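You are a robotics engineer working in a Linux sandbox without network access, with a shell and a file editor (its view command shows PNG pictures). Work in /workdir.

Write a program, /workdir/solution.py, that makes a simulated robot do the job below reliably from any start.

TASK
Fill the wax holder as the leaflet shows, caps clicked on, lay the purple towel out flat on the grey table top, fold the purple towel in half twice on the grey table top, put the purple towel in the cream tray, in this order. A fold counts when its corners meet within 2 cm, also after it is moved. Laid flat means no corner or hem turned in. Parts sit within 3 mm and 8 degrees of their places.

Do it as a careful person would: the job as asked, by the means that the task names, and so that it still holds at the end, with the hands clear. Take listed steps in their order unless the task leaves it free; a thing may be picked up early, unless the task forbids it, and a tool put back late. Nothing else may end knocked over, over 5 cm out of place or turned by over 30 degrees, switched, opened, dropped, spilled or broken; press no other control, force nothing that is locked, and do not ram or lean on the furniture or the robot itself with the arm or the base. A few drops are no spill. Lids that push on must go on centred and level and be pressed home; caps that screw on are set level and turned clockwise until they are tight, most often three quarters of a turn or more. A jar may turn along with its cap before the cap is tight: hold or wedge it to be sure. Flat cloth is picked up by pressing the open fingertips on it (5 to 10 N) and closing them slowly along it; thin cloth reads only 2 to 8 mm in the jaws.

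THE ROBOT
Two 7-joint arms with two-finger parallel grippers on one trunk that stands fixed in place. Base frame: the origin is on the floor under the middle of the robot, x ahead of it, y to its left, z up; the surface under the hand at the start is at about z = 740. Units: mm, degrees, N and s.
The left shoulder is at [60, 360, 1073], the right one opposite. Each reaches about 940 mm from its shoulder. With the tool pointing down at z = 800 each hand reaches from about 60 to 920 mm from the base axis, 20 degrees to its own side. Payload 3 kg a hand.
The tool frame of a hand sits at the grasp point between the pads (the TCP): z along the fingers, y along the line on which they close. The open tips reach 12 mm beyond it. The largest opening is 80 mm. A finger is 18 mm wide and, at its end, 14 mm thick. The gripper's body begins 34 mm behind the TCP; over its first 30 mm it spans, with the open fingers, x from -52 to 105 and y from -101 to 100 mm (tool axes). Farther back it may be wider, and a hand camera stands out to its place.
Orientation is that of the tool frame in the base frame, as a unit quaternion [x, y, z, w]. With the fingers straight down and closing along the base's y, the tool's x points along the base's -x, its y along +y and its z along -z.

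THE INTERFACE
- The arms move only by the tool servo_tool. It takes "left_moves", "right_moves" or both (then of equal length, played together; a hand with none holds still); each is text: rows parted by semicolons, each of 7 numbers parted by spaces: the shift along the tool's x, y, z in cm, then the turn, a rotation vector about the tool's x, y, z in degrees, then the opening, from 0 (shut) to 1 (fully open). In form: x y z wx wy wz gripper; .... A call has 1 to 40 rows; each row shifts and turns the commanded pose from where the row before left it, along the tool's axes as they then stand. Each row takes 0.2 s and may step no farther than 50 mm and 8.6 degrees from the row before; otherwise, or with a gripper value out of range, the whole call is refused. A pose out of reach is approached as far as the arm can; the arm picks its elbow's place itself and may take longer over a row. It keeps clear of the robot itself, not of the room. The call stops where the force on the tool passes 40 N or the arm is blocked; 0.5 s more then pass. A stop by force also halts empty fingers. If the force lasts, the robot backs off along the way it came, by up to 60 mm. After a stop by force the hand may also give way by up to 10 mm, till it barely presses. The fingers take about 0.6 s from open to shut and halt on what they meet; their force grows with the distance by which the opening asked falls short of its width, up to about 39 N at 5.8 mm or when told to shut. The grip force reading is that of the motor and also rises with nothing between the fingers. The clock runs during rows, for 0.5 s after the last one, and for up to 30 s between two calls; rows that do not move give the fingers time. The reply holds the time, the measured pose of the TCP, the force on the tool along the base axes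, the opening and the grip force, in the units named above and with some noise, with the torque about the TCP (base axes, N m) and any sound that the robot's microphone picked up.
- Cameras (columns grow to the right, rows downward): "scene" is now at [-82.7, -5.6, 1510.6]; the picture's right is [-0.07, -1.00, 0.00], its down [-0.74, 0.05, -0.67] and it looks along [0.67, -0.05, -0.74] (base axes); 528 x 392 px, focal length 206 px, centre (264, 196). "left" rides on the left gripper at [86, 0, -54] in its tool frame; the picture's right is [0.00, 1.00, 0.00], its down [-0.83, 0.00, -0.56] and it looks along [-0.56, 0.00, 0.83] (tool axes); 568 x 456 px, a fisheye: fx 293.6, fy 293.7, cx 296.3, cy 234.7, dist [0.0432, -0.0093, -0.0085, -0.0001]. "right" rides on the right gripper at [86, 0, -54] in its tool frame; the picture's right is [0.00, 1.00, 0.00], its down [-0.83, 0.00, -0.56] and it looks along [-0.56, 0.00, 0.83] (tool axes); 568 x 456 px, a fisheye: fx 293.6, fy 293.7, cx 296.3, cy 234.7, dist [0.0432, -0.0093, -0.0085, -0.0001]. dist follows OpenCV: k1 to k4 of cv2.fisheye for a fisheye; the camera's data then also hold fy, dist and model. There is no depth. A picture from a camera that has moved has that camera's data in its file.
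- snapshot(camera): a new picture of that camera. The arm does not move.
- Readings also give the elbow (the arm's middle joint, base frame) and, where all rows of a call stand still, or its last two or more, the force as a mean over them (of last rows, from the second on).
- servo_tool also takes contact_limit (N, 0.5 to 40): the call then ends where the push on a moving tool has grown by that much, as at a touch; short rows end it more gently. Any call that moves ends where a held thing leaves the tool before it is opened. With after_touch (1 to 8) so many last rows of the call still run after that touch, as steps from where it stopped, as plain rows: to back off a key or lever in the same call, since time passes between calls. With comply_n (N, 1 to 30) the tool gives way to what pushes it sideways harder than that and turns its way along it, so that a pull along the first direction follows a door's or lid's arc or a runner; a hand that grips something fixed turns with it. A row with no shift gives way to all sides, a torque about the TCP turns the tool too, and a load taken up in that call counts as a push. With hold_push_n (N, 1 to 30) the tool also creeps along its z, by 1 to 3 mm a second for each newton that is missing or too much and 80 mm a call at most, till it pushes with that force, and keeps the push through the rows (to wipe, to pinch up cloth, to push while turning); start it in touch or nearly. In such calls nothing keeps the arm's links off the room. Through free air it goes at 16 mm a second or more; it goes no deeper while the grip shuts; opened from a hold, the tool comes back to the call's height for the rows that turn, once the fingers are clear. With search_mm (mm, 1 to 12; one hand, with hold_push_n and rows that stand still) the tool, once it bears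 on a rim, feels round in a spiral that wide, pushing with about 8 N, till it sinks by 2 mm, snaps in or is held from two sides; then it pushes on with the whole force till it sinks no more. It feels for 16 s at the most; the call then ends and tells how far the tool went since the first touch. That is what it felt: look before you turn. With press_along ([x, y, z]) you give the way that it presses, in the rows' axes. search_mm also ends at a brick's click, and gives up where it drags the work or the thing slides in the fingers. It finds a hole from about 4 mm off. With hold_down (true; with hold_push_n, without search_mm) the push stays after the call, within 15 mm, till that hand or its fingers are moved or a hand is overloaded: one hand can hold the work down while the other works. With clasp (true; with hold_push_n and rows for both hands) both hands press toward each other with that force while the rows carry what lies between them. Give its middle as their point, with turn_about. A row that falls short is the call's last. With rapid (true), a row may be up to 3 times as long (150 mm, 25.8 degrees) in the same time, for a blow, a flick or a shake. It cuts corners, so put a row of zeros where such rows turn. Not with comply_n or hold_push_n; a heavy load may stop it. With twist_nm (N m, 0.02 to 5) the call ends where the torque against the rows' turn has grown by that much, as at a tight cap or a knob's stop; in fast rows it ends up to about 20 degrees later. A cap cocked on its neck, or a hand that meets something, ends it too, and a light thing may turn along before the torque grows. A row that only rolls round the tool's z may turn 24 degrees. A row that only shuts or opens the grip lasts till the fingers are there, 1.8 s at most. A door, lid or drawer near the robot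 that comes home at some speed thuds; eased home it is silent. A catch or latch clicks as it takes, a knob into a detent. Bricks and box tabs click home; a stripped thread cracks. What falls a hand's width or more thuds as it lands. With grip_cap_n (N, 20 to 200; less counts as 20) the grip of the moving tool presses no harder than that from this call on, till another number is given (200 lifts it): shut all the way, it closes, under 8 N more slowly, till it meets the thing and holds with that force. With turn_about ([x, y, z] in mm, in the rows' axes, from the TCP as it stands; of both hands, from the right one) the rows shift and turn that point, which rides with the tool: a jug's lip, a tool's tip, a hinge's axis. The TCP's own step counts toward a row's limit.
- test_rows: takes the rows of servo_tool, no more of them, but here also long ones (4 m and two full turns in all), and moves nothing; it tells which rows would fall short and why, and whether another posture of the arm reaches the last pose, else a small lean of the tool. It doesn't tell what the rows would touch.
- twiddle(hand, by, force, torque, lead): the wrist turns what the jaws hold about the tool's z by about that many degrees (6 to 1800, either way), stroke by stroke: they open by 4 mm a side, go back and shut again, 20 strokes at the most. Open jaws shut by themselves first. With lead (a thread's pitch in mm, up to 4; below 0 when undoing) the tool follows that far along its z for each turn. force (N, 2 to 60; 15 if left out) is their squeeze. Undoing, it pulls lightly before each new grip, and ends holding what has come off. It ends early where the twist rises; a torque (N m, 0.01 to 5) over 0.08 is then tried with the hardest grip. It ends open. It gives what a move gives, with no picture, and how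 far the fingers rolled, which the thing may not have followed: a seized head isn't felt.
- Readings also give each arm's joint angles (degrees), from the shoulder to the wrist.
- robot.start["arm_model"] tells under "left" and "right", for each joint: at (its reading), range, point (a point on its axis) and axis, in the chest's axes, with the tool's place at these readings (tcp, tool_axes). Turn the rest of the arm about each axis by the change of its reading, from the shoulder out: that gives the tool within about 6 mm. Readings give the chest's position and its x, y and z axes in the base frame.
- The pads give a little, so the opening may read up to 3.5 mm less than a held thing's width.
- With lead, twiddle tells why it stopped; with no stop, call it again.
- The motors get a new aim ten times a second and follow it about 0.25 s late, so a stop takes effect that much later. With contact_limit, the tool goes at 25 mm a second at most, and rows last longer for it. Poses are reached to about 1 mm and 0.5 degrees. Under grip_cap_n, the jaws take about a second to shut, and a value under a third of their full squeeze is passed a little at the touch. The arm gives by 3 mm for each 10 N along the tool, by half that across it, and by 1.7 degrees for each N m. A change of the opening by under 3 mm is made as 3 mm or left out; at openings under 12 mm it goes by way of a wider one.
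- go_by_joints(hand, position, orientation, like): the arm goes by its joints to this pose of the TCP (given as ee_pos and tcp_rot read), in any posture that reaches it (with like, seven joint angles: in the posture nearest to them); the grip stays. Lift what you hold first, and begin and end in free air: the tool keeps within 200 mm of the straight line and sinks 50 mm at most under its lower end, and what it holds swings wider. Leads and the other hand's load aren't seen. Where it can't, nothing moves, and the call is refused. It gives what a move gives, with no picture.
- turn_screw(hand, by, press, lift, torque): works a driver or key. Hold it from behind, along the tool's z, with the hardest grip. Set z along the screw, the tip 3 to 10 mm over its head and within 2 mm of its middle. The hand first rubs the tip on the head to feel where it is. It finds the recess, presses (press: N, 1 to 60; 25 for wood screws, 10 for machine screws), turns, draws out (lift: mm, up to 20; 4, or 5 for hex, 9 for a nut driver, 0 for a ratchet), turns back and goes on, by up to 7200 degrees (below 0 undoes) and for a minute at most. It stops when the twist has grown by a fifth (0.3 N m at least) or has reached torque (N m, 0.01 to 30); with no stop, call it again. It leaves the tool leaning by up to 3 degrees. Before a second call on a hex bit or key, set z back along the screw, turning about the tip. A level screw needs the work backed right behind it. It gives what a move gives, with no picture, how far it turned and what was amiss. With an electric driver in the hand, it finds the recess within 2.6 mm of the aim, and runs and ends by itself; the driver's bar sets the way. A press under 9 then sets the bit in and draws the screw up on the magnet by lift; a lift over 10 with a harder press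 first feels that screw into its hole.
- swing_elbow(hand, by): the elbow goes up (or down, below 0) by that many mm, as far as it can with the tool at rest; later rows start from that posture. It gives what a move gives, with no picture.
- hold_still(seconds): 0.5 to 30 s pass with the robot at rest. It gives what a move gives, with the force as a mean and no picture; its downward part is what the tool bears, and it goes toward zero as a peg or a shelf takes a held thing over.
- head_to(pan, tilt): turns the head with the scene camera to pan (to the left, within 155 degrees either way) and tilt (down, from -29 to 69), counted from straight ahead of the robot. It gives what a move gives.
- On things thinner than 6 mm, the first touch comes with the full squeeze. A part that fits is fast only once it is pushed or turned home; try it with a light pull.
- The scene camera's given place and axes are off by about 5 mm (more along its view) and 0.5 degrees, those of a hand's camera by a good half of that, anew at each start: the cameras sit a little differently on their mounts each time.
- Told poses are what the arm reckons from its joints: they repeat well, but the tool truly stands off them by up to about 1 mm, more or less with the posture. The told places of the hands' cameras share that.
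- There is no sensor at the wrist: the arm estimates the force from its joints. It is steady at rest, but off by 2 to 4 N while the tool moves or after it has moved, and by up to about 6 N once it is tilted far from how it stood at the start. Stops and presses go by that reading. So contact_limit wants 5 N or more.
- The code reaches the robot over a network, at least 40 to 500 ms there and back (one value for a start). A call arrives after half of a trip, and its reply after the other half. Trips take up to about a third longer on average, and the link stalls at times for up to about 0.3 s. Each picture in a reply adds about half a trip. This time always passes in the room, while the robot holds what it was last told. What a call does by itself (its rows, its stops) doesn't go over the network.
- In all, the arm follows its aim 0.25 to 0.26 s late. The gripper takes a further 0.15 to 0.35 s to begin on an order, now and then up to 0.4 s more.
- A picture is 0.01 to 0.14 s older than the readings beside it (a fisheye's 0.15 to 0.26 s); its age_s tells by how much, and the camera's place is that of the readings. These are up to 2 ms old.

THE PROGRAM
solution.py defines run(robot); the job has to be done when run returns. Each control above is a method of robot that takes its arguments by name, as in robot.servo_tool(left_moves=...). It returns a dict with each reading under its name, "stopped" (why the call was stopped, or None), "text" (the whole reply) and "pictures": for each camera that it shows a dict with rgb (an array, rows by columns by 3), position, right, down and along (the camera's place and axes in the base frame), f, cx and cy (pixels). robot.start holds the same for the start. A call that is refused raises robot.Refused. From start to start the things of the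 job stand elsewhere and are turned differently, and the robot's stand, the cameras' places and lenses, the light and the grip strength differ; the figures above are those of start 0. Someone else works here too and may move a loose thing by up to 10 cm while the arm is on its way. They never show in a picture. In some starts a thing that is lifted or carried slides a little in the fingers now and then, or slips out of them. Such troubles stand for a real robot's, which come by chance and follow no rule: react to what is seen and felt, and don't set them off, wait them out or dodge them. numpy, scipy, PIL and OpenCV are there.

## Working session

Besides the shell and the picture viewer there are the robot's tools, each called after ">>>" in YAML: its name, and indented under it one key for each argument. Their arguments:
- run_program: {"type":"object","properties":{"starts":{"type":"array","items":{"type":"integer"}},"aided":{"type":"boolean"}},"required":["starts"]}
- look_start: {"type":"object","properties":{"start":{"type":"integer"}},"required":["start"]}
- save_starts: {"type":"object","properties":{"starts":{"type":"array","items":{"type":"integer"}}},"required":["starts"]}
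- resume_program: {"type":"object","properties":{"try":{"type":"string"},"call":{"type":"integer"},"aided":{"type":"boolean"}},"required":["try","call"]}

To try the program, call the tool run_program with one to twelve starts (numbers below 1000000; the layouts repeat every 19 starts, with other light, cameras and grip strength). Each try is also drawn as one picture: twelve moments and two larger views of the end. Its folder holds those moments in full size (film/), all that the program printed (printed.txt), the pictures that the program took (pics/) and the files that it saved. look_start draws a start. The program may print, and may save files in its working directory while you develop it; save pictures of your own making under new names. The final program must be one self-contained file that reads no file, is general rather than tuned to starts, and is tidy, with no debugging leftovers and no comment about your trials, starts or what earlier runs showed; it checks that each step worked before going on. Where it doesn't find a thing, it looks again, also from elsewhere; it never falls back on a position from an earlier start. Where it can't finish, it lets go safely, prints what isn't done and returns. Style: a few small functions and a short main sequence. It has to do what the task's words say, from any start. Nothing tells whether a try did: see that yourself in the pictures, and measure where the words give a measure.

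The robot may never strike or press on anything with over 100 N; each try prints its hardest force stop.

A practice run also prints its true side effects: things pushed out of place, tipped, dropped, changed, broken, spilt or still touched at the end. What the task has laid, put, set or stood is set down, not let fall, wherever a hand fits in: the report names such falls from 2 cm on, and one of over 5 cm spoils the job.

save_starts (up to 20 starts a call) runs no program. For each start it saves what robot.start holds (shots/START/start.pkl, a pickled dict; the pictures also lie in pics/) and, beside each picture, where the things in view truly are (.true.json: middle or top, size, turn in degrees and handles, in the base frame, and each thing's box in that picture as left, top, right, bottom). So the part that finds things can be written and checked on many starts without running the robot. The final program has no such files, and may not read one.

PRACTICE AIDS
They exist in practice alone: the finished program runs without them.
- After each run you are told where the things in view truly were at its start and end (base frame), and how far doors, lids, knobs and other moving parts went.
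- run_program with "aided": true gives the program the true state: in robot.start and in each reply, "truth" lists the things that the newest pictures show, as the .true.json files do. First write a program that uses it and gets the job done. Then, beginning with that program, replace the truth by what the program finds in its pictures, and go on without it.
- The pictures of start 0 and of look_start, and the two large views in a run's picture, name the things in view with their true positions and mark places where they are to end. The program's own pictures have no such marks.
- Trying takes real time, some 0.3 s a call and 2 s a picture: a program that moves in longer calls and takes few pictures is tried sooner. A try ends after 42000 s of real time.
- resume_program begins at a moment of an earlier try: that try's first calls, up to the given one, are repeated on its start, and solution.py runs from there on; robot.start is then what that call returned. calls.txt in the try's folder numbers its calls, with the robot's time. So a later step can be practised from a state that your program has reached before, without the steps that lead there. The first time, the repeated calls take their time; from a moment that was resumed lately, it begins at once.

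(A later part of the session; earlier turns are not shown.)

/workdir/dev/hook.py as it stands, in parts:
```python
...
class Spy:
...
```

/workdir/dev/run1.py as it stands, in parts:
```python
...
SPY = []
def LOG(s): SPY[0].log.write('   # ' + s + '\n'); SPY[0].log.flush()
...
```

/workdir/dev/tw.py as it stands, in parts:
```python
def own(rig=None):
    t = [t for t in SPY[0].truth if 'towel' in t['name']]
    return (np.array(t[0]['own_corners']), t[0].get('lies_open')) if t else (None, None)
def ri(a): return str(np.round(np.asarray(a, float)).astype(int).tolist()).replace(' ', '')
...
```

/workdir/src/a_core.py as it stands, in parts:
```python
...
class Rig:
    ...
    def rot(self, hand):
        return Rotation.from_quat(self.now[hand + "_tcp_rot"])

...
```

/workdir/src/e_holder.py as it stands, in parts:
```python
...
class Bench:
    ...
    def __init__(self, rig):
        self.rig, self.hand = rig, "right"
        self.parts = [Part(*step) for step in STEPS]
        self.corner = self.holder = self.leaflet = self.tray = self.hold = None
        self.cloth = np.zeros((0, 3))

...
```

```bash
cd /workdir && for f in b.sh t.sh hook.py truthy.py run1.py tw.py x3.py x4.py drop.py fallen.py show.py data.py main2.py; do echo "=== $f"; cat dev/$f; done; echo; cat /tmp/m.py
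```

```text
=== b.sh
cd /workdir; cat src/a_core.py src/b_things.py src/c_vision.py src/d_plan.py src/e_*.py src/f_*.py src/g_*.py dev/hook.py dev/truthy.py dev/run1.py "$@" 2>/dev/null > solution.py; python3 -c "import solution"
=== t.sh
cd /workdir; cat src/a_core.py src/b_things.py src/c_vision.py src/d_plan.py src/e_*.py src/f_*.py src/g_*.py dev/data.py dev/truthy.py ${1:-/tmp/m.py} 2>/dev/null > /tmp/t_$$.py; [ $# -gt 0 ] && shift; OMP_NUM_THREADS=1 OPENBLAS_NUM_THREADS=1 python3 /tmp/t_$$.py "$@"
=== hook.py


# ================================================================ dev hooks
import os, time, pickle
VERB = False
def run_no(): return int(os.getcwd().split('/')[-1].split('_')[0])
def start_no(): return int(os.getcwd().split('start')[-1].split('_')[0])
def r1(v): return str(np.round(np.asarray(v, float), 1).tolist()).replace(' ', '')
TRUTH = {}
class Spy:
    def __init__(s, robot): s.r = robot; s.start = robot.start; s.Refused = robot.Refused; s.n = 0; s.k = 0; s.note(robot.start); s.log = open('log.txt', 'w')
    def note(s, r):
        seen = {}; s.truth = r.get('truth') or []
        for t in r.get('truth', []) or []: seen.setdefault(t['name'], []).append(t)
        TRUTH.update(seen); s.seen = seen
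    def __getattr__(s, name):
        f = getattr(s.r, name)
        def call(**kw):
            r = f(**kw); s.n += 1
            if name == 'snapshot': s.note(r)
            known = ('time', 'left_', 'right_', 'chest', 'head pan', 'left joints', 'right joints', 'stops so far')
            e = [l for l in r['text'].split('\n') if not l.startswith(known)]
            line = '%d %s %s' % (s.n, name, {k: v for k, v in kw.items() if not k.endswith('moves')})
            for h in ('left', 'right'):
                if h + '_moves' in kw and h + '_ee_pos' in r:
                    line += ' | %s n%d %s F%s w%s/%s j%s' % (h[0], kw[h + '_moves'].count(';') + 1, r1(r[h + '_ee_pos']), r1(r[h + '_contact_force']), r[h + '_grip_width'], r[h + '_gripper_force'], str(np.round(r[h + '_joint angles']).astype(int).tolist()).replace(' ', ''))
            line += ' t%s %s' % (r.get('time'), e if name != 'snapshot' else '')
            s.log.write(line + '\n'); s.log.flush()
            if VERB: print(line)
            return r
        return call
def say(rig, *a):
    print(*a); rig.robot.log.write('   # ' + ' '.join(map(str, a)) + '\n')
=== truthy.py
NAMES = {YELLOW: 'yellow wax cartridge', PINK: 'pink wax cartridge', TALC: 'blue talc shaker', OIL: 'green oil bottle', TALC_CAP: 'talc cap', CAP: 'cartridge cap', HOLDER: 'wooden holder', LEAFLET: 'waxing leaflet', TRAY: 'cream tray'}
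def tpose(t): return standing(t['centre'][0], t['centre'][1], t['yaw'] + (90 if t['name'] in ('waxing leaflet', 'cream tray') else 0), t['foot_top_z'][0])
def leaflet_pts(t): return tpose(t).apply(LEAFLET.skin)
def views_of(D, mount): return [View(d[1], Pose(d[3], Rotation.from_quat(d[4])), d[5], mount) for d in D]
def truths(D):
    T = {}
    for d in D:
        for t in d[2]:
            if 'size' in t and 'centre' in t: T[t['name'], tuple(np.round(np.array(t['centre']) / 10))] = t
    return list(T.values())
def draw(view, things, scale=1):
    im = cv2.resize(view.rgb.clip(0, 255).astype(np.uint8), None, fx=scale, fy=scale, interpolation=cv2.INTER_CUBIC)
    for kind, pose in things:
        for s in kind.solids:
            marks, out = outline_in(view, s, pose, things)
            for p, o in zip((view.project(pose.apply(marks)) + .5) * scale - .5, out):
                cv2.line(im, tuple(np.round(p).astype(int).tolist()), tuple(np.round(p + 2 * o).astype(int).tolist()), (255, 0, 0), 1)
    return im[::-1, ::-1]
=== run1.py
def trace(name, show=lambda a, r: '', loud=False):
    f = globals()[name]
    def g(*a, **k):
        t0 = time.time()
        try: r = f(*a, **k)
        except Exception as e: LOG('%s RAISED %r' % (name, e)); raise
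        LOG('%s %.1fs %s' % (name, time.time() - t0, show(a, r)))
        if loud: print(' ', name, show(a, r))
        return r
    globals()[name] = g
SPY = []
def LOG(s): SPY[0].log.write('   # ' + s + '\n'); SPY[0].log.flush()
def ps(p): return 'None' if p is None else '%s y%.0f t%.0f' % (r1(p.pos), heading(p.rot.apply([1, 0, 0])), p.tilt())
_fit = fit
def fit(views, kind, pose, *a, **k):
    r = _fit(views, kind, pose, *a, **k)
    if (len(views) == 1 and k.get('frame') is None) or k.get('calibrate'): LOG('fit %s -> %s d%s sc %.2f n%d' % (kind.name, ps(r.pose), r1(r.pose.pos - pose.pos), r.score, r.seen))
    return r
trace('search', lambda a, r: '%s %s sc %.2f' % (a[1].name, ps(r.pose), r.score))
trace('choose_grip', lambda a, r: '%s c%.0f %s side %d' % (a[1].kind.name, r.cost, ps(r.tool), r.side))
trace('pick_up'); trace('put_down'); trace('lower_in'); trace('on_its_seat', lambda a, r: r); trace('best_hand', lambda a, r: r); trace('press_cap_home'); trace('press', lambda a, r: r)
_ns = note_sliding
def note_sliding(bench, view):
    h = bench.hold; _ns(bench, view)
    if bench.hold is not h: d = bench.hold.pose.pos - h.pose.pos; print('SLID', h.part.kind.name, r1(d), r1((bench.hold.pose.rot * h.pose.rot.inv()).as_rotvec(degrees=True))); LOG('SLID')
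_look = Rig.look
def look(self, hand):
    v = _look(self, hand); SPY[0].k = getattr(SPY[0], 'k', 0) + 1
    pickle.dump((hand, v.lens, SPY[0].truth, v.tool.pos, v.tool.rot.as_quat(), self.width(hand), self.mount[hand].copy()), open('d%03d.pkl' % SPY[0].k, 'wb')); LOG('look d%03d' % SPY[0].k)
    return v
Rig.look = look

trace('slide_of', lambda a, r: r1(r))
trace('calibrated', lambda a, r: r1(a[0][0].mount))
=== tw.py
def own(rig=None):
    t = [t for t in SPY[0].truth if 'towel' in t['name']]
    return (np.array(t[0]['own_corners']), t[0].get('lies_open')) if t else (None, None)
def ri(a): return str(np.round(np.asarray(a, float)).astype(int).tolist()).replace(' ', '')
_ov = overlook
def overlook(bench, height=4):
    o = _ov(bench, height); c = corners_in(o); t, op = own()
    s = 'OVER d%03d seen %s sides %s area %.3f' % (SPY[0].k, ri(c), ri(sides_of(c)), cv2.contourArea(o.astype(np.float32)) / 409 / 296)
    if t is not None: s += ' own %s open %s' % (ri(t), op)
    if t is not None: s += ' gaps %s' % ri([np.linalg.norm((t[i] - t[j])[:2]) for i in range(4) for j in range(i)])
    print(s); LOG(s); return o
_hp = hem_poses
def hem_poses(corners, *a):
    t, op = own(); s = '  hem %s own %s' % (ri(corners), None if t is None else ri(t)); LOG(s); return _hp(corners, *a)
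trace('choose_corners', lambda a, r: [(h, '%.0f' % t.doubt, ri(t.point), ri(heading(t.outward)), m) for h, t, m in r], True)
trace('lies_flat', lambda a, r: r)
for n in ('pinch', 'hang_and_lay'): trace(n, lambda a, r: r)
def resumed(robot, folder):
    SPY.append(Spy(robot)); rig = Rig(SPY[0]); bench = Bench(rig)
    st = pickle.load(open('../%s/state.pkl' % folder, 'rb'))
    P = lambda p: None if p is None else Pose(p[0], Rotation.from_quat(p[1]))
    bench.corner = np.array([st[0], 600.]) if np.ndim(st[0]) == 0 else st[0]
    bench.holder, bench.leaflet, bench.tray = map(P, st[1:4]); rig.mount.update(st[4])
    for p in bench.parts: p.placed = p.snapped = True
    bench.towel = np.array([bench.corner[0] + 190, bench.tray.pos[1] + 340])
    return bench

_rel = release
def release(bench, hands, *a):
    if PICS:
        for h in hands: bench.rig.look(h)
    rig = bench.rig; LOG('REL'); print('  rel d%03d' % SPY[0].k, [(ri(rig.pos(h)), rig.width(h)) for h in hands])
    _rel(bench, hands, *a)
PICS = False
=== x3.py
PICS = True
def run(robot):
    bench = resumed(robot, '036_start%d' % start_no())
    bench.towel = np.array([665., -30])
    o = overlook(bench)
    o = fold(bench, o, FIRST_FOLD)
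    o = spin(bench, o)
    o = fold(bench, o, SECOND_FOLD)
    put_in_tray(bench, o)
    bench.rig.move({'right': [Way(at(bench.towel + [40, 0], 950), facing(0, -20), 80)]}); bench.rig.look('right'); print(own())
=== x4.py
def run(robot):
    global RNG
    SPY.append(Spy(robot)); rig = Rig(SPY[0]); bench = Bench(rig); RNG = np.random.default_rng(start_no())
    survey(bench, calibrate=True); calibrate_right(bench); find_tray(bench)
    for part in bench.parts[::-1]:
        try:
            pick_up(bench, part); drop(bench)
        except (Failed, Surprise) as e: print(part.kind.name, repr(e)); bench.hold = None; bench.rise()
    bench.use('left'); LOG('FALLEN'); k = SPY[0].k
    bench.views_from(STATIONS)
    tp = lambda p: None if p is None else (p.pos, p.rot.as_quat())
    pickle.dump((bench.corner, tp(bench.holder), tp(bench.leaflet), tp(bench.tray), rig.mount, SPY[0].n, k), open('state.pkl', 'wb'))
=== drop.py
RNG = np.random.default_rng(5)
def drop(bench):
    """dev: let the held part fall on the way"""
    rig, hand = bench.rig, bench.hand
    t = bench.tool(); bench.move([Way(at(t.pos, 925))])
    spots = free_spots(bench, bench.hold.part, hand); goal = spots[RNG.integers(len(spots))] if spots else t.pos[:2] + [40, 0]
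    d = unit(at(np.array([bench.corner[0] + 250, 200]) - goal, 0) + RNG.normal(0, 60, 3) * [1, 1, 0])
    tool = Pose(at(goal, 925) - 130 * d, t.rot)
    bench.move([Way(tool.pos)])
    bench.hold = None
    lean = t.rot * about('y', RNG.uniform(-35, 35))
    rig.move({hand: [Way(tool.pos + 30 * d, lean), Way(tool.pos + 190 * d, lean, 80)]}, step=30)
    rig.wait(2)
=== fallen.py
def fallen_run(s):
    st = pickle.load(open('runs/048_start%d/state.pkl' % s, 'rb')); D = load_run('runs/048_start%d' % s)[st[6]:]
    V = views_of(D, st[4]['left']); b = Bench(None)
    P = lambda p: Pose(p[0], Rotation.from_quat(p[1]))
    b.corner = st[0]; b.holder, b.leaflet, b.tray = map(P, st[1:4])
    return b, V, [t for t in truths(D) if t['centre'][2] > 700]
=== show.py
D = load_run(sys.argv[1])
ims=[]
for k in sys.argv[2:]:
    d=D[int(k)-1]
    v = views_of([d], d[6])[0]
    t=[t for t in d[2] if 'towel' in t['name']]
    im = draw(v, []).copy()[::-1,::-1].copy()
    if t:
      for p in v.project(np.array(t[0]['own_corners'],float)): cv2.circle(im, tuple(np.round(p).astype(int).tolist()), 4, (255,255,0), 1)
    im=im[::-1,::-1].copy(); cv2.putText(im,k+d[0][0],(5,450),0,0.6,(255,255,0),1)
    ims.append(im)
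sheet(ims)
=== data.py
import glob, pickle, json, sys
from PIL import Image
def load_run(folder):
    return [pickle.load(open(f, 'rb')) for f in sorted(glob.glob(folder + '/d[0-9][0-9][0-9].pkl'))]
def sheet(ims, out='dev/a.png', cols=3):
    H = max(i.shape[0] for i in ims); W = max(i.shape[1] for i in ims); rows = -(-len(ims) // cols)
    S = np.zeros((H * rows, W * cols, 3), np.uint8)
    for k, im in enumerate(ims):
        if im.ndim == 2: im = np.dstack([im] * 3)
        S[k // cols * H:k // cols * H + im.shape[0], k % cols * W:k % cols * W + im.shape[1]] = im
    Image.fromarray(S).save(out)
def layout(s):
    T = []
    for f in glob.glob('shots/%d/pics/*.true.json' % s) + glob.glob('shots/%d/*.true.json' % s):
        j = json.load(open(f)); T += j if isinstance(j, list) else j.get('things', j.get('truth', []))
    out = {}
    for t in T:
        if 'centre' in t and 'size' in t: out[t['name'], tuple(np.round(np.array(t['centre']) / 10))] = t
    return list(out.values())
=== main2.py
def run(robot):
    bench = resumed(robot, '036_start%d' % start_no())
    lay_flat(bench)

def fallen_run(s):
    st = pickle.load(open('runs/048_start%d/state.pkl' % s, 'rb')); D = load_run('runs/048_start%d' % s)[st[6]:]
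    V = views_of(D, st[4]['left']); b = Bench(None)
    P = lambda p: Pose(p[0], Rotation.from_quat(p[1]))
    b.corner = st[0]; b.holder, b.leaflet, b.tray = map(P, st[1:4])
    return b, V, [t for t in truths(D) if t['centre'][2] > 700]
import time
def ps(p): return 'None' if p is None else '%s y%.0f ax%.0f t%.0f' % (np.round(p.pos).astype(int).tolist(), heading(p.rot.apply([1, 0, 0])), heading(p.rot.apply(UP)), p.tilt())
def ends(V,kind,pose,things):
    flip = Pose(2*kind.middle, UPSIDE_DOWN)
    return ['%.2f/%d'%fit(V, kind.rim, p, things, slack=[.5,.5,.5,0,0,0], reaches=(3,2))[1:] for p in (pose, pose*flip)]
def run139(s,a):
    D=load_run('runs/036_start%d'%s)[a:a+8]; V=views_of(D,D[0][6]); b=Bench(None); T=truths(D)
    b.corner=table_corner(V); b.holder=tpose([t for t in T if t['name']=='wooden holder'][0]); return b,V,T
s=int(sys.argv[1])
b,V,T=fallen_run(s) if s>150 else run139(s,{139:42,145:46}[s])
print(s,[(t['name'][:9],t['centre'],t['yaw'],t['tilt']) for t in T if t['name'].split()[-1] in('cap','cartridge','bottle','shaker')])
for n in (4,8):
  for p in b.parts: p.pose=None
  for part in sorted(b.parts[::-1], key=lambda part: -part.kind.height):
    if s<150 and not part.kind is CAP: continue
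    f=search(V[:n],part.kind,b.corner,b.things()); x=''
    if part.kind is CAP:
        g=search(V[:n],CAP.rim,b.corner,b.things()); x='RIM %s %.2f'%(ps(g.pose),g.score)
        if g.score>f.score: f=g
    if part.kind.hollow and f.pose: x+=' ends %s'%ends(V[:n],part.kind,f.pose,b.things())
    if f.score>.4: part.pose=f.pose
    if n==8 or part.kind.hollow or f.score<.5: print('  ',n,part.kind.name,ps(f.pose),'%.2f'%f.score,x)
```

```bash
cd /workdir && cat > dev/x5.py <<'EOF'
def dump(bench, name='state.pkl'):
    tp = lambda p: None if p is None else (p.pos, p.rot.as_quat())
    pickle.dump((bench.corner, tp(bench.holder), tp(bench.leaflet), tp(bench.tray), bench.rig.mount, SPY[0].n, SPY[0].k, bench.cloth), open(name, 'wb'))
def stage(name):
    f = globals()[name]
    def g(bench, *a):
        r = f(bench, *a); s = '== %s ok call %d t%.0f' % (name, SPY[0].n, bench.rig.now['time']); print(s); LOG(s); dump(bench); return r
    globals()[name] = g
for n in ('fill_holder', 'lay_flat', 'fold', 'spin', 'put_in_tray'): stage(n)
_run = run
def run(robot):
    SPY.append(Spy(robot)); _run(SPY[0])
    t, op = own()
    if t is not None: print('END own', ri(t), 'gaps', ri([np.linalg.norm((t[i] - t[j])[:2]) for i in range(4) for j in range(i)]))
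EOF
sed -i 's/^    def __init__(self, rig):\n        self.rig, self.hand/XX/' src/e_holder.py
python3 - <<'EOF'
import re
p='/workdir/src/e_holder.py'; s=open(p).read()
s=s.replace("self.corner = self.holder = self.leaflet = self.tray = self.hold = None","self.corner = self.holder = self.leaflet = self.tray = self.towel = self.hold = None")
open(p,'w').write(s)
EOF
sh dev/b.sh dev/tw.py dev/x5.py
```

```text
(no output)
```

>>> run_program:
  starts: [171,173,183,178,176,189]
  aided: true

```text
start 171: the program ran to its end; ended at 1055 s after 572 calls; force stops 0; side effects: none; picture: runs/049_start171/film.png
truly, at the start (base frame, mm): wooden holder middle [481.0, 319.0, 757.0], turned -90.0 degrees; yellow wax cartridge middle [759.0, 122.0, 800.0], turned 152.0 degrees; pink wax cartridge middle [592.0, 348.0, 800.0], turned -95.0 degrees; green oil bottle middle [751.0, 357.0, 788.0], turned -103.0 degrees; blue talc shaker middle [667.0, 192.0, 780.0], turned 85.0 degrees; cartridge cap middle [614.0, 282.0, 753.0], turned -4.0 degrees; cartridge cap middle [600.0, 142.0, 753.0], turned -19.0 degrees; talc cap middle [625.0, 460.0, 748.0], turned -159.0 degrees; purple towel middle [575.0, -109.0, 766.0], its own corners [[517.0, -181.0, 743.0], [609.0, -105.0, 742.0], [653.0, 21.0, 756.0], [438.0, -98.0, 744.0]], 27% lying open; grey table top top [760.0, -50.0, 740.0], turned -90.0 degrees; cream tray inside top [565.0, -385.0, 744.0], turned -90.0 degrees; cream tray middle [565.0, -385.0, 754.0], turned -90.0 degrees; waxing leaflet middle [933.0, 91.0, 873.0], turned -82.0 degrees
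truly, at the end (base frame, mm): wooden holder middle [481.0, 319.0, 757.0], turned -90.0 degrees; yellow wax cartridge middle [514.0, 355.0, 806.0], turned 90.0 degrees; pink wax cartridge middle [514.0, 283.0, 806.0], turned -90.0 degrees; green oil bottle middle [454.0, 354.0, 794.0], turned -59.0 degrees; blue talc shaker middle [456.0, 282.0, 786.0], turned -179.0 degrees; cartridge cap middle [514.0, 355.0, 859.0], turned 90.0 degrees; cartridge cap middle [514.0, 283.0, 859.0], turned -90.0 degrees; talc cap middle [456.0, 282.0, 825.0], turned -33.0 degrees; purple towel middle [565.0, -382.0, 756.0], its own corners [[473.0, -318.0, 752.0], [457.0, -313.0, 753.0], [457.0, -329.0, 764.0], [461.0, -333.0, 747.0]], 27% lying open; grey table top top [760.0, -50.0, 740.0], turned -90.0 degrees; cream tray inside top [565.0, -385.0, 744.0], turned -90.0 degrees; cream tray middle [565.0, -385.0, 754.0], turned -90.0 degrees
ok call 359 t653
  rel d076 [('[571,0,761]', 79.6)]
OVER d078 seen [[430,95],[429,-107],[713,-93],[718,100]] sides [202,284,193,289] area 0.478 own [[710,106,743],[421,94,743],[428,98,748],[714,103,762]] open 0.49 gaps [289,282,8,5,293,286]
== spin ok call 369 t675
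  rel d082 [('[618,78,788]', 4.7), ('[622,-63,788]', 14.3)]
OVER d084 seen [[509,93],[537,-95],[670,-98],[665,110]] sides [190,132,209,157] area 0.263 own [[674,104,743],[491,-17,743],[666,112,762],[669,104,751]] open 0.29 gaps [219,11,217,5,215,9]
looking again: the fold's corners don't meet
OVER d086 seen [[506,94],[533,-98],[677,-102],[670,106]] sides [194,144,207,164] area 0.284 own [[674,104,743],[491,-17,743],[666,112,762],[669,104,751]] open 0.29 gaps [219,11,217,5,215,9]
  choose_corners [('left', '16', '[670,106]', '47', 1), ('right', '21', '[493,-12]', '-147', -1)]
  rel d088 [('[508,8,776]', 0.0)]
  rel d089 [('[442,140,768]', 4.9), ('[442,-141,768]', 4.4)]
OVER d093 seen [[393,159],[401,-173],[627,-98],[541,146]] sides [332,238,260,148] area 0.464 own [[632,-96,745],[400,-175,751],[395,160,749],[424,162,743]] open 0.48 gaps [245,349,335,331,338,29]
  choose_corners [('right', '10', '[629,-96]', '-11', -1), ('left', '11', '[401,-173]', '-130', 1)]
  rel d095 [('[442,115,768]', 4.2), ('[441,-116,768]', 4.2)]
OVER d097 seen [[402,145],[408,-139],[820,-138],[815,153]] sides [284,412,291,413] area 1.000 own [[405,-139,743],[401,146,743],[812,155,748],[820,-140,743]] open 1.0 gaps [285,502,411,415,507,295]
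== lay_flat ok call 483 t895
  rel d101 [('[687,118,772]', 4.4), ('[696,-112,772]', 4.4)]
OVER d103 seen [[524,145],[538,-144],[739,-144],[733,148]] sides [289,201,291,209] area 0.507 own [[740,-144,751],[733,150,756],[723,159,747],[742,-132,743]] open 0.52 gaps [294,303,13,12,282,292]
== fold ok call 507 t932
  rel d103 [('[572,0,760]', 79.8)]
OVER d105 seen [[424,93],[429,-108],[719,-84],[708,113]] sides [201,291,197,285] area 0.479 own [[708,116,752],[431,99,756],[421,94,747],[697,116,743]] open 0.5 gaps [278,288,11,11,267,277]
== spin ok call 517 t954
  rel d109 [('[625,72,788]', 7.5), ('[621,-70,788]', 13.8)]
OVER d111 seen [[536,100],[540,-100],[676,-101],[690,99]] sides [200,137,201,154] area 0.254 own [[681,100,748],[693,103,755],[677,98,767],[673,103,743]] open 0.28 gaps [12,4,17,9,20,6]
== fold ok call 541 t988
  rel d114 [('[506,-358,778]', 9.6)]
== put_in_tray ok call 568 t1048
done
END own [[473,-318,752],[457,-313,753],[457,-329,764],[461,-333,747]] gaps [17,19,16,19,20,6]

start 173: the program ran to its end; ended at 224 s after 115 calls; force stops 0; side effects: none; picture: runs/049_start173/film.png
truly, at the start (base frame, mm): wooden holder middle [316.0, 310.0, 757.0], turned -102.0 degrees; yellow wax cartridge middle [580.0, 12.0, 800.0], turned -19.0 degrees; pink wax cartridge middle [520.0, 346.0, 800.0], turned 45.0 degrees; green oil bottle middle [302.0, 458.0, 788.0], turned 22.0 degrees; blue talc shaker middle [502.0, 137.0, 780.0], turned 127.0 degrees; cartridge cap middle [447.0, 420.0, 753.0], turned -33.0 degrees; cartridge cap middle [296.0, 116.0, 753.0], turned -75.0 degrees; talc cap middle [617.0, 130.0, 748.0], turned -87.0 degrees; purple towel middle [391.0, -99.0, 769.0], its own corners [[330.0, -164.0, 743.0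], [423.0, -90.0, 743.0], [477.0, 33.0, 752.0], [260.0, -73.0, 750.0]], 26% lying open; grey table top top [560.0, -50.0, 740.0], turned -90.0 degrees; cream tray inside top [365.0, -385.0, 744.0], turned -90.0 degrees; waxing leaflet middle [789.0, 75.0, 873.0], turned -94.0 degrees; cream tray middle [365.0, -385.0, 754.0], turned -90.0 degrees
truly, at the end (base frame, mm): wooden holder middle [316.0, 311.0, 757.0], turned -102.0 degrees; yellow wax cartridge middle [355.0, 338.0, 806.0], turned -102.0 degrees; pink wax cartridge middle [340.0, 270.0, 806.0], turned 78.0 degrees; green oil bottle middle [302.0, 458.0, 788.0], turned 22.0 degrees; blue talc shaker middle [282.0, 282.0, 786.0], turned 24.0 degrees; cartridge cap middle [447.0, 420.0, 753.0], turned -33.0 degrees; cartridge cap middle [296.0, 116.0, 753.0], turned -75.0 degrees; talc cap middle [617.0, 130.0, 748.0], turned -87.0 degrees; purple towel middle [391.0, -99.0, 769.0], its own corners [[330.0, -164.0, 743.0], [423.0, -90.0, 743.0], [477.0, 33.0, 752.0], [260.0, -73.0, 750.0]], 26% lying open; grey table top top [560.0, -50.0, 740.0], turned -90.0 degrees; cream tray inside top [365.0, -385.0, 744.0], turned -90.0 degrees; cream tray middle [365.0, -385.0, 754.0], turned -90.0 degrees
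the oil bottle can't be reached; not done: fill the wax holder; lay out and fold the towel and put it in the tray
END own [[330,-164,743],[423,-90,743],[477,33,752],[260,-73,750]] gaps [119,246,134,115,164,242]

start 183: the program ran to its end; ended at 1151 s after 549 calls; force stops 1, the hardest at 50 N; side effects: none; picture: runs/049_start183/film.png
truly, at the start (base frame, mm): wooden holder middle [448.0, 165.0, 757.0], turned -1.0 degrees; yellow wax cartridge middle [567.0, 313.0, 800.0], turned -175.0 degrees; pink wax cartridge middle [760.0, 365.0, 800.0], turned -33.0 degrees; green oil bottle middle [639.0, 441.0, 788.0], turned -133.0 degrees; blue talc shaker middle [692.0, 276.0, 780.0], turned -173.0 degrees; cartridge cap middle [809.0, 297.0, 753.0], turned 166.0 degrees; cartridge cap middle [625.0, 125.0, 753.0], turned -76.0 degrees; talc cap middle [446.0, 298.0, 748.0], turned 98.0 degrees; purple towel middle [500.0, -66.0, 769.0], its own corners [[436.0, -130.0, 743.0], [536.0, -70.0, 744.0], [603.0, 44.0, 754.0], [366.0, -45.0, 743.0]], 27% lying open; grey table top top [660.0, -50.0, 740.0], turned -90.0 degrees; cream tray inside top [465.0, -385.0, 744.0], turned -90.0 degrees; waxing leaflet middle [808.0, 13.0, 873.0], turned -91.0 degrees; cream tray middle [465.0, -385.0, 754.0], turned -90.0 degrees
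truly, at the end (base frame, mm): wooden holder middle [448.0, 165.0, 757.0], turned -1.0 degrees; yellow wax cartridge middle [413.0, 198.0, 806.0], turned 179.0 degrees; pink wax cartridge middle [485.0, 197.0, 806.0], turned 179.0 degrees; green oil bottle middle [411.0, 138.0, 794.0], turned 175.0 degrees; blue talc shaker middle [484.0, 137.0, 786.0], turned -108.0 degrees; cartridge cap middle [413.0, 198.0, 859.0], turned 179.0 degrees; cartridge cap middle [485.0, 197.0, 859.0], turned 179.0 degrees; talc cap middle [484.0, 137.0, 825.0], turned 123.0 degrees; purple towel middle [359.0, -129.0, 754.0], its own corners [[282.0, 46.0, 743.0], [487.0, -123.0, 749.0], [306.0, -304.0, 751.0], [502.0, -190.0, 743.0]], 41% lying open; grey table top top [660.0, -50.0, 740.0], turned -90.0 degrees; cream tray inside top [466.0, -396.0, 744.0], turned -87.0 degrees; cream tray middle [466.0, -396.0, 754.0], turned -87.0 degrees
ft', '13', '[317,34]', '134', 1), ('right', '16', '[301,-249]', '-135', -1)]
looking again: the hands did not arrive
  rel d076 [('[335,-112,768]', 2.8)]
OVER d078 seen [[308,-88],[315,-131],[721,-250],[703,-46]] sides [43,423,205,397] area 0.491 own [[637,-231,743],[647,-111,743],[307,-89,744],[499,-43,743]] open 0.5 gaps [120,359,341,233,163,197]
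  choose_corners [('right', '24', '[722,-249]', '-37', -1), ('left', '18', '[308,-88]', '146', 1)]
  rel d080 [('[336,27,768]', 3.4), ('[336,-253,768]', 4.7)]
OVER d084 seen [[295,40],[311,-324],[583,-224],[394,24]] sides [364,290,312,100] area 0.462 own [[320,-308,772],[586,-222,743],[309,61,746],[514,-91,745]] open 0.48 gaps [280,369,396,291,149,255]
  choose_corners [('right', '15', '[583,-222]', '-12', -1), ('left', '20', '[311,-324]', '-111', 1)]
  rel d086 [('[335,-12,769]', 6.5), ('[336,-215,768]', 4.7)]
OVER d090 seen [[279,-51],[284,-280],[617,-232],[605,-67]] sides [229,337,165,326] area 0.584 own [[280,-61,640],[279,-285,679],[618,-234,743],[532,-155,743]] open 0.62 gaps [224,380,343,269,284,117]
  choose_corners [('right', '17', '[617,-233]', '-44', -1), ('left', '19', '[285,-281]', '-135', 1)]
  rel d092 [('[335,26,770]', 5.3), ('[335,-253,768]', 3.1)]
OVER d096 seen [[301,83],[295,-267],[576,-219],[561,100]] sides [350,285,319,260] area 0.840 own [[550,85,743],[300,84,743],[292,-248,783],[513,-273,743]] open 0.84 gaps [250,421,332,360,416,222]
  choose_corners [('right', '40', '[583,-209]', '-26', 1), ('left', '28', '[560,100]', '65', -1)]
  rel d097 [('[558,-183,773]', 0.0)]
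looking again: the towel's corner can't be taken
OVER d099 seen [[300,85],[315,-264],[580,-230],[585,99]] sides [349,267,329,285] area 0.813 own [[587,100,743],[300,86,743],[300,-226,756],[523,-273,745]] open 0.82 gaps [287,434,312,378,423,228]
  choose_corners [('left', '11', '[585,99]', '46', 1), ('right', '26', '[305,87]', '134', -1)]
  rel d101 [('[694,4,1179]', 4.0), ('[706,-229,1180]', 4.7)]
OVER d105 seen [[622,-2],[660,-303],[757,-238],[718,-18]] sides [304,116,223,97] area 0.198 own [[619,-1,743],[714,-240,815],[682,-309,743],[644,-38,743]] open 0.2 gaps [257,314,76,45,214,274]
  choose_corners [('right', '41', '[640,-274]', '-166', -1), ('left', '39', '[622,-2]', '128', 1)]
  rel d107 [('[336,26,768]', 3.7), ('[335,-252,769]', 8.7)]
the towel does not lie flat; not done: lay out and fold the towel and put it in the tray
END own [[612,-22,743],[779,-211,786],[615,-263,769],[644,-46,743]] gaps [252,241,172,40,213,219]

start 178: the program crashed; ended at 920 s after 512 calls; force stops 0; side effects: none; picture: runs/049_start178/film.png
truly, at the start (base frame, mm): wooden holder middle [638.0, 473.0, 757.0], turned -166.0 degrees; yellow wax cartridge middle [511.0, 270.0, 800.0], turned -77.0 degrees; pink wax cartridge middle [659.0, 192.0, 800.0], turned -125.0 degrees; green oil bottle middle [852.0, 309.0, 788.0], turned -42.0 degrees; blue talc shaker middle [593.0, 312.0, 780.0], turned 118.0 degrees; cartridge cap middle [702.0, 127.0, 753.0], turned -168.0 degrees; cartridge cap middle [799.0, 241.0, 753.0], turned -105.0 degrees; talc cap middle [775.0, 166.0, 748.0], turned 130.0 degrees; purple towel middle [713.0, -76.0, 768.0], its own corners [[629.0, -115.0, 743.0], [746.0, -85.0, 743.0], [847.0, 23.0, 748.0], [601.0, -16.0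, 745.0]], 27% lying open; grey table top top [860.0, -50.0, 740.0], turned -90.0 degrees; cream tray inside top [665.0, -385.0, 744.0], turned -90.0 degrees; cream tray middle [665.0, -385.0, 754.0], turned -90.0 degrees
truly, at the end (base frame, mm): wooden holder middle [638.0, 472.0, 757.0], turned -167.0 degrees; yellow wax cartridge middle [682.0, 450.0, 806.0], turned 14.0 degrees; pink wax cartridge middle [612.0, 433.0, 806.0], turned 14.0 degrees; green oil bottle middle [668.0, 507.0, 794.0], turned -99.0 degrees; blue talc shaker middle [597.0, 489.0, 786.0], turned 7.0 degrees; cartridge cap middle [612.0, 433.0, 859.0], turned 13.0 degrees; talc cap middle [597.0, 489.0, 825.0], turned -167.0 degrees; purple towel middle [851.0, -19.0, 765.0], its own corners [[822.0, 65.0, 752.0], [883.0, -35.0, 744.0], [817.0, -46.0, 744.0], [932.0, -5.0, 801.0]], 20% lying open; grey table top top [860.0, -50.0, 740.0], turned -90.0 degrees; cream tray inside top [665.0, -385.0, 744.0], turned -90.0 degrees; cream tray middle [665.0, -385.0, 754.0], turned -90.0 degrees
]
  choose_corners [('right', '47', '[719,-94]', '-60', -1), ('left', '21', '[492,-150]', '180', 1)]
looking again: the towel's corner can't be taken
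  rel d078 [('[867,-1,1179]', 6.7)]
OVER d082 seen [[806,-10],[883,-105],[972,-16],[894,105]] sides [122,126,144,145] area 0.186 own [[887,112,744],[871,-76,743],[951,76,744],[804,-9,745]] open 0.2 gaps [189,73,172,147,95,170]
  choose_corners [('right', '29', '[806,-15]', '164', -1)]
  rel d083 [('[868,-1,1179]', 11.5)]
OVER d087 seen [[825,96],[809,-62],[955,-78],[998,-17]] sides [158,147,75,207] area 0.231 own [[875,68,743],[845,-76,743],[850,105,743],[808,-64,746]] open 0.24 gaps [147,45,181,148,39,174]
  choose_corners [('left', '43', '[814,87]', '122', -1)]
  rel d088 [('[868,1,1179]', 4.8)]
OVER d092 seen [[801,41],[901,-125],[955,-37],[895,90]] sides [194,104,141,106] area 0.181 own [[945,-16,744],[816,8,746],[942,-74,743],[898,91,744]] open 0.19 gaps [131,58,150,117,117,171]
  choose_corners [('left', '33', '[799,35]', '-172', 1)]
  rel d093 [('[867,-2,1181]', 8.4)]
the towel does not lie flat; not done: lay out and fold the towel and put it in the tray
Traceback (most recent call last):
  File "solution.py", line 1696, in run
    SPY.append(Spy(robot)); _run(SPY[0])
                            ~~~~^^^^^^^^
  File "solution.py", line 1565, in run
    leave(bench)
    ~~~~~^^^^^^^
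  File "solution.py", line 1549, in leave
    step_aside(bench, hand)
    ~~~~~~~~~~^^^^^^^^^^^^^
  File "solution.py", line 1262, in step_aside
    bench.park()
    ~~~~~~~~~~^^
  File "solution.py", line 809, in park
    self.move(self.route_to(Pose(np.array([480.0, 520 * SIDE[self.hand], HIGH]), facing()))[:-1], step=45)
              ~~~~~~~~~~~~~^^^^^^^^^^^^^^^^^^^^^^^^^^^^^^^^^^^^^^^^^^^^^^^^^^^^^^^^^^^^^^^^
  File "solution.py", line 790, in route_to
    return self.space().route(self.tool(), end, *[pose.apply(kind.skin) for kind, pose in self.load()])
           ~~~~~~~~~~~~~~~~~~^^^^^^^^^^^^^^^^^^^^^^^^^^^^^^^^^^^^^^^^^^^^^^^^^^^^^^^^^^^^^^^^^^^^^^^^^^
  File "solution.py", line 732, in route
    return [Way(at(stop.pos, height), stop.rot) for stop in stops] + [Way(*end)]
                             ^^^^^^
UnboundLocalError: cannot access local variable 'height' where it is not associated with a value

start 176: the program ran to its end; ended at 1145 s after 502 calls; force stops 0; side effects: none; picture: runs/049_start176/film.png
truly, at the start (base frame, mm): wooden holder middle [491.0, 291.0, 757.0], turned -64.0 degrees; yellow wax cartridge middle [608.0, 157.0, 800.0], turned -6.0 degrees; pink wax cartridge middle [742.0, 62.0, 800.0], turned -97.0 degrees; green oil bottle middle [549.0, 69.0, 788.0], turned 17.0 degrees; blue talc shaker middle [415.0, 141.0, 780.0], turned -137.0 degrees; cartridge cap middle [674.0, 79.0, 753.0], turned -85.0 degrees; cartridge cap middle [629.0, 361.0, 753.0], turned 85.0 degrees; talc cap middle [808.0, 328.0, 748.0], turned -159.0 degrees; purple towel middle [550.0, -185.0, 767.0], its own corners [[502.0, -264.0, 743.0], [585.0, -186.0, 743.0], [636.0, -62.0, 755.0], [419.0, -161.0, 745.0]],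 26% lying open; grey table top top [710.0, -150.0, 740.0], turned -90.0 degrees; cream tray inside top [515.0, -485.0, 744.0], turned -90.0 degrees; cream tray middle [515.0, -485.0, 754.0], turned -90.0 degrees
truly, at the end (base frame, mm): wooden holder middle [492.0, 291.0, 757.0], turned -64.0 degrees; yellow wax cartridge middle [505.0, 337.0, 806.0], turned -64.0 degrees; pink wax cartridge middle [537.0, 272.0, 806.0], turned -64.0 degrees; green oil bottle middle [452.0, 311.0, 794.0], turned 109.0 degrees; blue talc shaker middle [485.0, 248.0, 786.0], turned -43.0 degrees; cartridge cap middle [505.0, 337.0, 859.0], turned -64.0 degrees; cartridge cap middle [537.0, 272.0, 859.0], turned 116.0 degrees; talc cap middle [485.0, 248.0, 825.0], turned -93.0 degrees; purple towel middle [567.0, -19.0, 743.0], its own corners [[773.0, -166.0, 743.0], [771.0, 130.0, 743.0], [357.0, 126.0, 745.0], [362.0, -165.0, 744.0]], 99% lying open; grey table top top [710.0, -150.0, 740.0], turned -90.0 degrees; cream tray inside top [515.0, -485.0, 744.0], turned -90.0 degrees; cream tray middle [515.0, -485.0, 754.0], turned -90.0 degrees
oose_corners [('right', '12', '[365,-165]', '-128', -1), ('left', '24', '[347,109]', '139', 1)]
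  rel d061 [('[398,102,769]', 4.2), ('[398,-138,768]', 4.2)]
OVER d063 seen [[345,121],[370,-159],[776,-151],[754,140]] sides [281,406,292,409] area 0.982 own [[777,-152,743],[754,142,743],[345,123,743],[368,-164,746]] open 0.99 gaps [295,512,409,409,493,288]
  choose_corners [('right', '11', '[370,-159]', '-137', -1), ('left', '13', '[345,121]', '140', 1)]
  rel d065 [('[398,100,768]', 4.2), ('[398,-136,768]', 4.4)]
OVER d067 seen [[357,123],[358,-157],[760,-178],[769,116]] sides [280,403,293,411] area 0.977 own [[763,-179,743],[769,117,743],[358,125,746],[356,-162,746]] open 0.98 gaps [296,506,411,407,498,287]
  choose_corners [('right', '10', '[358,-157]', '-141', -1), ('left', '16', '[356,121]', '139', 1)]
  rel d069 [('[398,100,768]', 4.2), ('[397,-136,769]', 4.2)]
OVER d071 seen [[355,123],[358,-157],[768,-166],[769,127]] sides [280,409,293,414] area 0.990 own [[770,-168,743],[769,129,743],[356,126,745],[356,-162,744]] open 0.99 gaps [297,508,413,414,505,288]
  choose_corners [('right', '14', '[360,-158]', '-137', -1), ('left', '11', '[355,123]', '139', 1)]
  rel d073 [('[398,102,768]', 4.2), ('[397,-137,768]', 4.2)]
OVER d075 seen [[360,125],[365,-157],[773,-162],[771,130]] sides [282,409,292,411] area 0.992 own [[776,-166,743],[772,130,743],[359,127,745],[363,-164,744]] open 1.0 gaps [296,510,413,413,504,291]
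  choose_corners [('right', '8', '[365,-157]', '-135', -1), ('left', '14', '[360,125]', '139', 1)]
  rel d077 [('[398,102,768]', 4.2), ('[397,-137,768]', 4.2)]
OVER d079 seen [[359,123],[367,-159],[777,-162],[771,129]] sides [282,410,290,412] area 0.989 own [[779,-165,743],[771,131,743],[360,126,745],[366,-164,743]] open 1.0 gaps [296,510,411,413,501,290]
  choose_corners [('right', '11', '[367,-159]', '-137', -1), ('left', '13', '[359,123]', '139', 1)]
  rel d081 [('[397,101,768]', 4.2), ('[397,-137,768]', 4.2)]
OVER d083 seen [[361,124],[366,-158],[772,-162],[774,130]] sides [282,406,292,413] area 0.987 own [[774,-166,743],[774,131,743],[361,126,745],[363,-163,744]] open 1.0 gaps [297,506,413,411,505,289]
  choose_corners [('right', '9', '[366,-158]', '-137', -1), ('left', '12', '[361,124]', '140', 1)]
  rel d085 [('[398,102,769]', 4.2), ('[397,-137,769]', 4.2)]
the towel does not lie flat; not done: lay out and fold the towel and put it in the tray
END own [[731,-186,743],[772,108,743],[357,130,745],[360,-138,786]] gaps [297,490,416,374,480,268]

start 189: the program ran to its end; ended at 1051 s after 562 calls; force stops 0; side effects: none; picture: runs/049_start189/film.png
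truly, at the start (base frame, mm): wooden holder middle [529.0, 262.0, 757.0], turned -86.0 degrees; yellow wax cartridge middle [725.0, 294.0, 800.0], turned 51.0 degrees; pink wax cartridge middle [637.0, 276.0, 800.0], turned 171.0 degrees; green oil bottle middle [719.0, 203.0, 788.0], turned -92.0 degrees; blue talc shaker middle [617.0, 386.0, 780.0], turned 29.0 degrees; cartridge cap middle [560.0, 499.0, 753.0], turned 79.0 degrees; cartridge cap middle [807.0, 379.0, 753.0], turned 153.0 degrees; talc cap middle [819.0, 246.0, 748.0], turned 23.0 degrees; purple towel middle [665.0, -8.0, 770.0], its own corners [[600.0, -74.0, 743.0], [696.0, -10.0, 743.0], [758.0, 114.0, 756.0], [535.0, 12.0, 747.0]], 26% lying open; grey table top top [810.0, 0.0, 740.0], turned -90.0 degrees; cream tray inside top [615.0, -335.0, 744.0], turned -90.0 degrees; cream tray middle [615.0, -335.0, 754.0], turned -90.0 degrees
truly, at the end (base frame, mm): wooden holder middle [529.0, 263.0, 757.0], turned -86.0 degrees; yellow wax cartridge middle [559.0, 301.0, 806.0], turned 94.0 degrees; pink wax cartridge middle [564.0, 229.0, 806.0], turned 94.0 degrees; green oil bottle middle [501.0, 297.0, 794.0], turned -35.0 degrees; blue talc shaker middle [506.0, 226.0, 786.0], turned 109.0 degrees; cartridge cap middle [564.0, 229.0, 859.0], turned 94.0 degrees; cartridge cap middle [559.0, 301.0, 859.0], turned 94.0 degrees; talc cap middle [506.0, 226.0, 825.0], turned 63.0 degrees; purple towel middle [627.0, -325.0, 758.0], its own corners [[526.0, -255.0, 757.0], [523.0, -256.0, 751.0], [539.0, -269.0, 747.0], [530.0, -272.0, 770.0]], 27% lying open; grey table top top [810.0, 0.0, 740.0], turned -90.0 degrees; cream tray inside top [621.0, -321.0, 744.0], turned -91.0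 degrees; cream tray middle [621.0, -321.0, 754.0], turned -91.0 degrees
271,407,385,320,450,222]
  choose_corners [('right', '10', '[455,-199]', '-142', -1), ('left', '25', '[447,120]', '149', 1)]
  rel d065 [('[490,107,773]', 4.8), ('[489,-172,768]', 4.6)]
OVER d069 seen [[409,114],[455,-209],[724,-215],[693,176]] sides [326,269,392,291] area 0.808 own [[409,113,738],[695,177,743],[717,-215,763],[454,-209,743]] open 0.81 gaps [293,450,393,325,455,263]
  choose_corners [('right', '17', '[723,-216]', '-59', -1), ('left', '13', '[455,-209]', '-139', 1)]
  rel d070 [('[699,-192,780]', 0.0)]
looking again: the towel slipped out
  rel d072 [('[489,-30,769]', 6.8)]
OVER d074 seen [[448,-3],[430,-84],[860,-97],[698,138]] sides [83,430,285,287] area 0.490 own [[864,-94,748],[693,145,743],[432,-85,747],[723,-45,761]] open 0.5 gaps [294,432,348,149,192,294]
  choose_corners [('left', '14', '[693,142]', '80', 1), ('right', '12', '[431,-85]', '-135', -1)]
  rel d076 [('[490,108,773]', 4.6), ('[490,-173,768]', 3.2)]
OVER d080 seen [[447,125],[440,-181],[718,-184],[729,180]] sides [306,278,364,288] area 0.777 own [[729,183,747],[444,121,743],[437,-181,743],[722,-181,752]] open 0.78 gaps [292,467,302,364,410,285]
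  choose_corners [('left', '10', '[729,181]', '54', 1), ('right', '20', '[446,123]', '158', -1)]
  rel d082 [('[489,87,769]', 4.4), ('[490,-152,767]', 4.8)]
OVER d084 seen [[455,109],[456,-176],[870,-184],[867,109]] sides [285,414,293,412] area 1.002 own [[454,111,743],[455,-178,743],[870,-186,743],[866,113,746]] open 1.0 gaps [289,511,415,412,504,299]
== lay_flat ok call 475 t896
  rel d088 [('[689,74,772]', 4.8), ('[692,-159,771]', 4.8)]
OVER d090 seen [[531,106],[537,-186],[741,-187],[738,105]] sides [292,204,292,207] area 0.511 own [[739,106,750],[739,-188,761],[742,-177,743],[726,117,744]] open 0.52 gaps [294,283,11,17,305,294]
== fold ok call 499 t931
  rel d090 [('[620,-23,760]', 79.8)]
OVER d092 seen [[466,61],[483,-141],[769,-106],[758,90]] sides [203,288,196,293] area 0.488 own [[466,64,751],[756,92,761],[745,94,743],[456,52,744]] open 0.51 gaps [291,281,11,16,303,292]
== spin ok call 509 t953
  rel d096 [('[662,57,788]', 6.8), ('[669,-92,788]', 15.2)]
OVER d098 seen [[563,71],[589,-126],[725,-101],[710,88]] sides [199,138,190,148] area 0.247 own [[712,89,763],[709,91,754],[702,91,743],[696,78,768]] open 0.27 gaps [4,10,7,19,18,14]
== fold ok call 533 t986
  rel d101 [('[562,-297,779]', 12.0)]
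== put_in_tray ok call 558 t1043
done
END own [[526,-255,757],[523,-256,751],[539,-269,747],[530,-272,770]] gaps [3,19,21,17,17,9]
```

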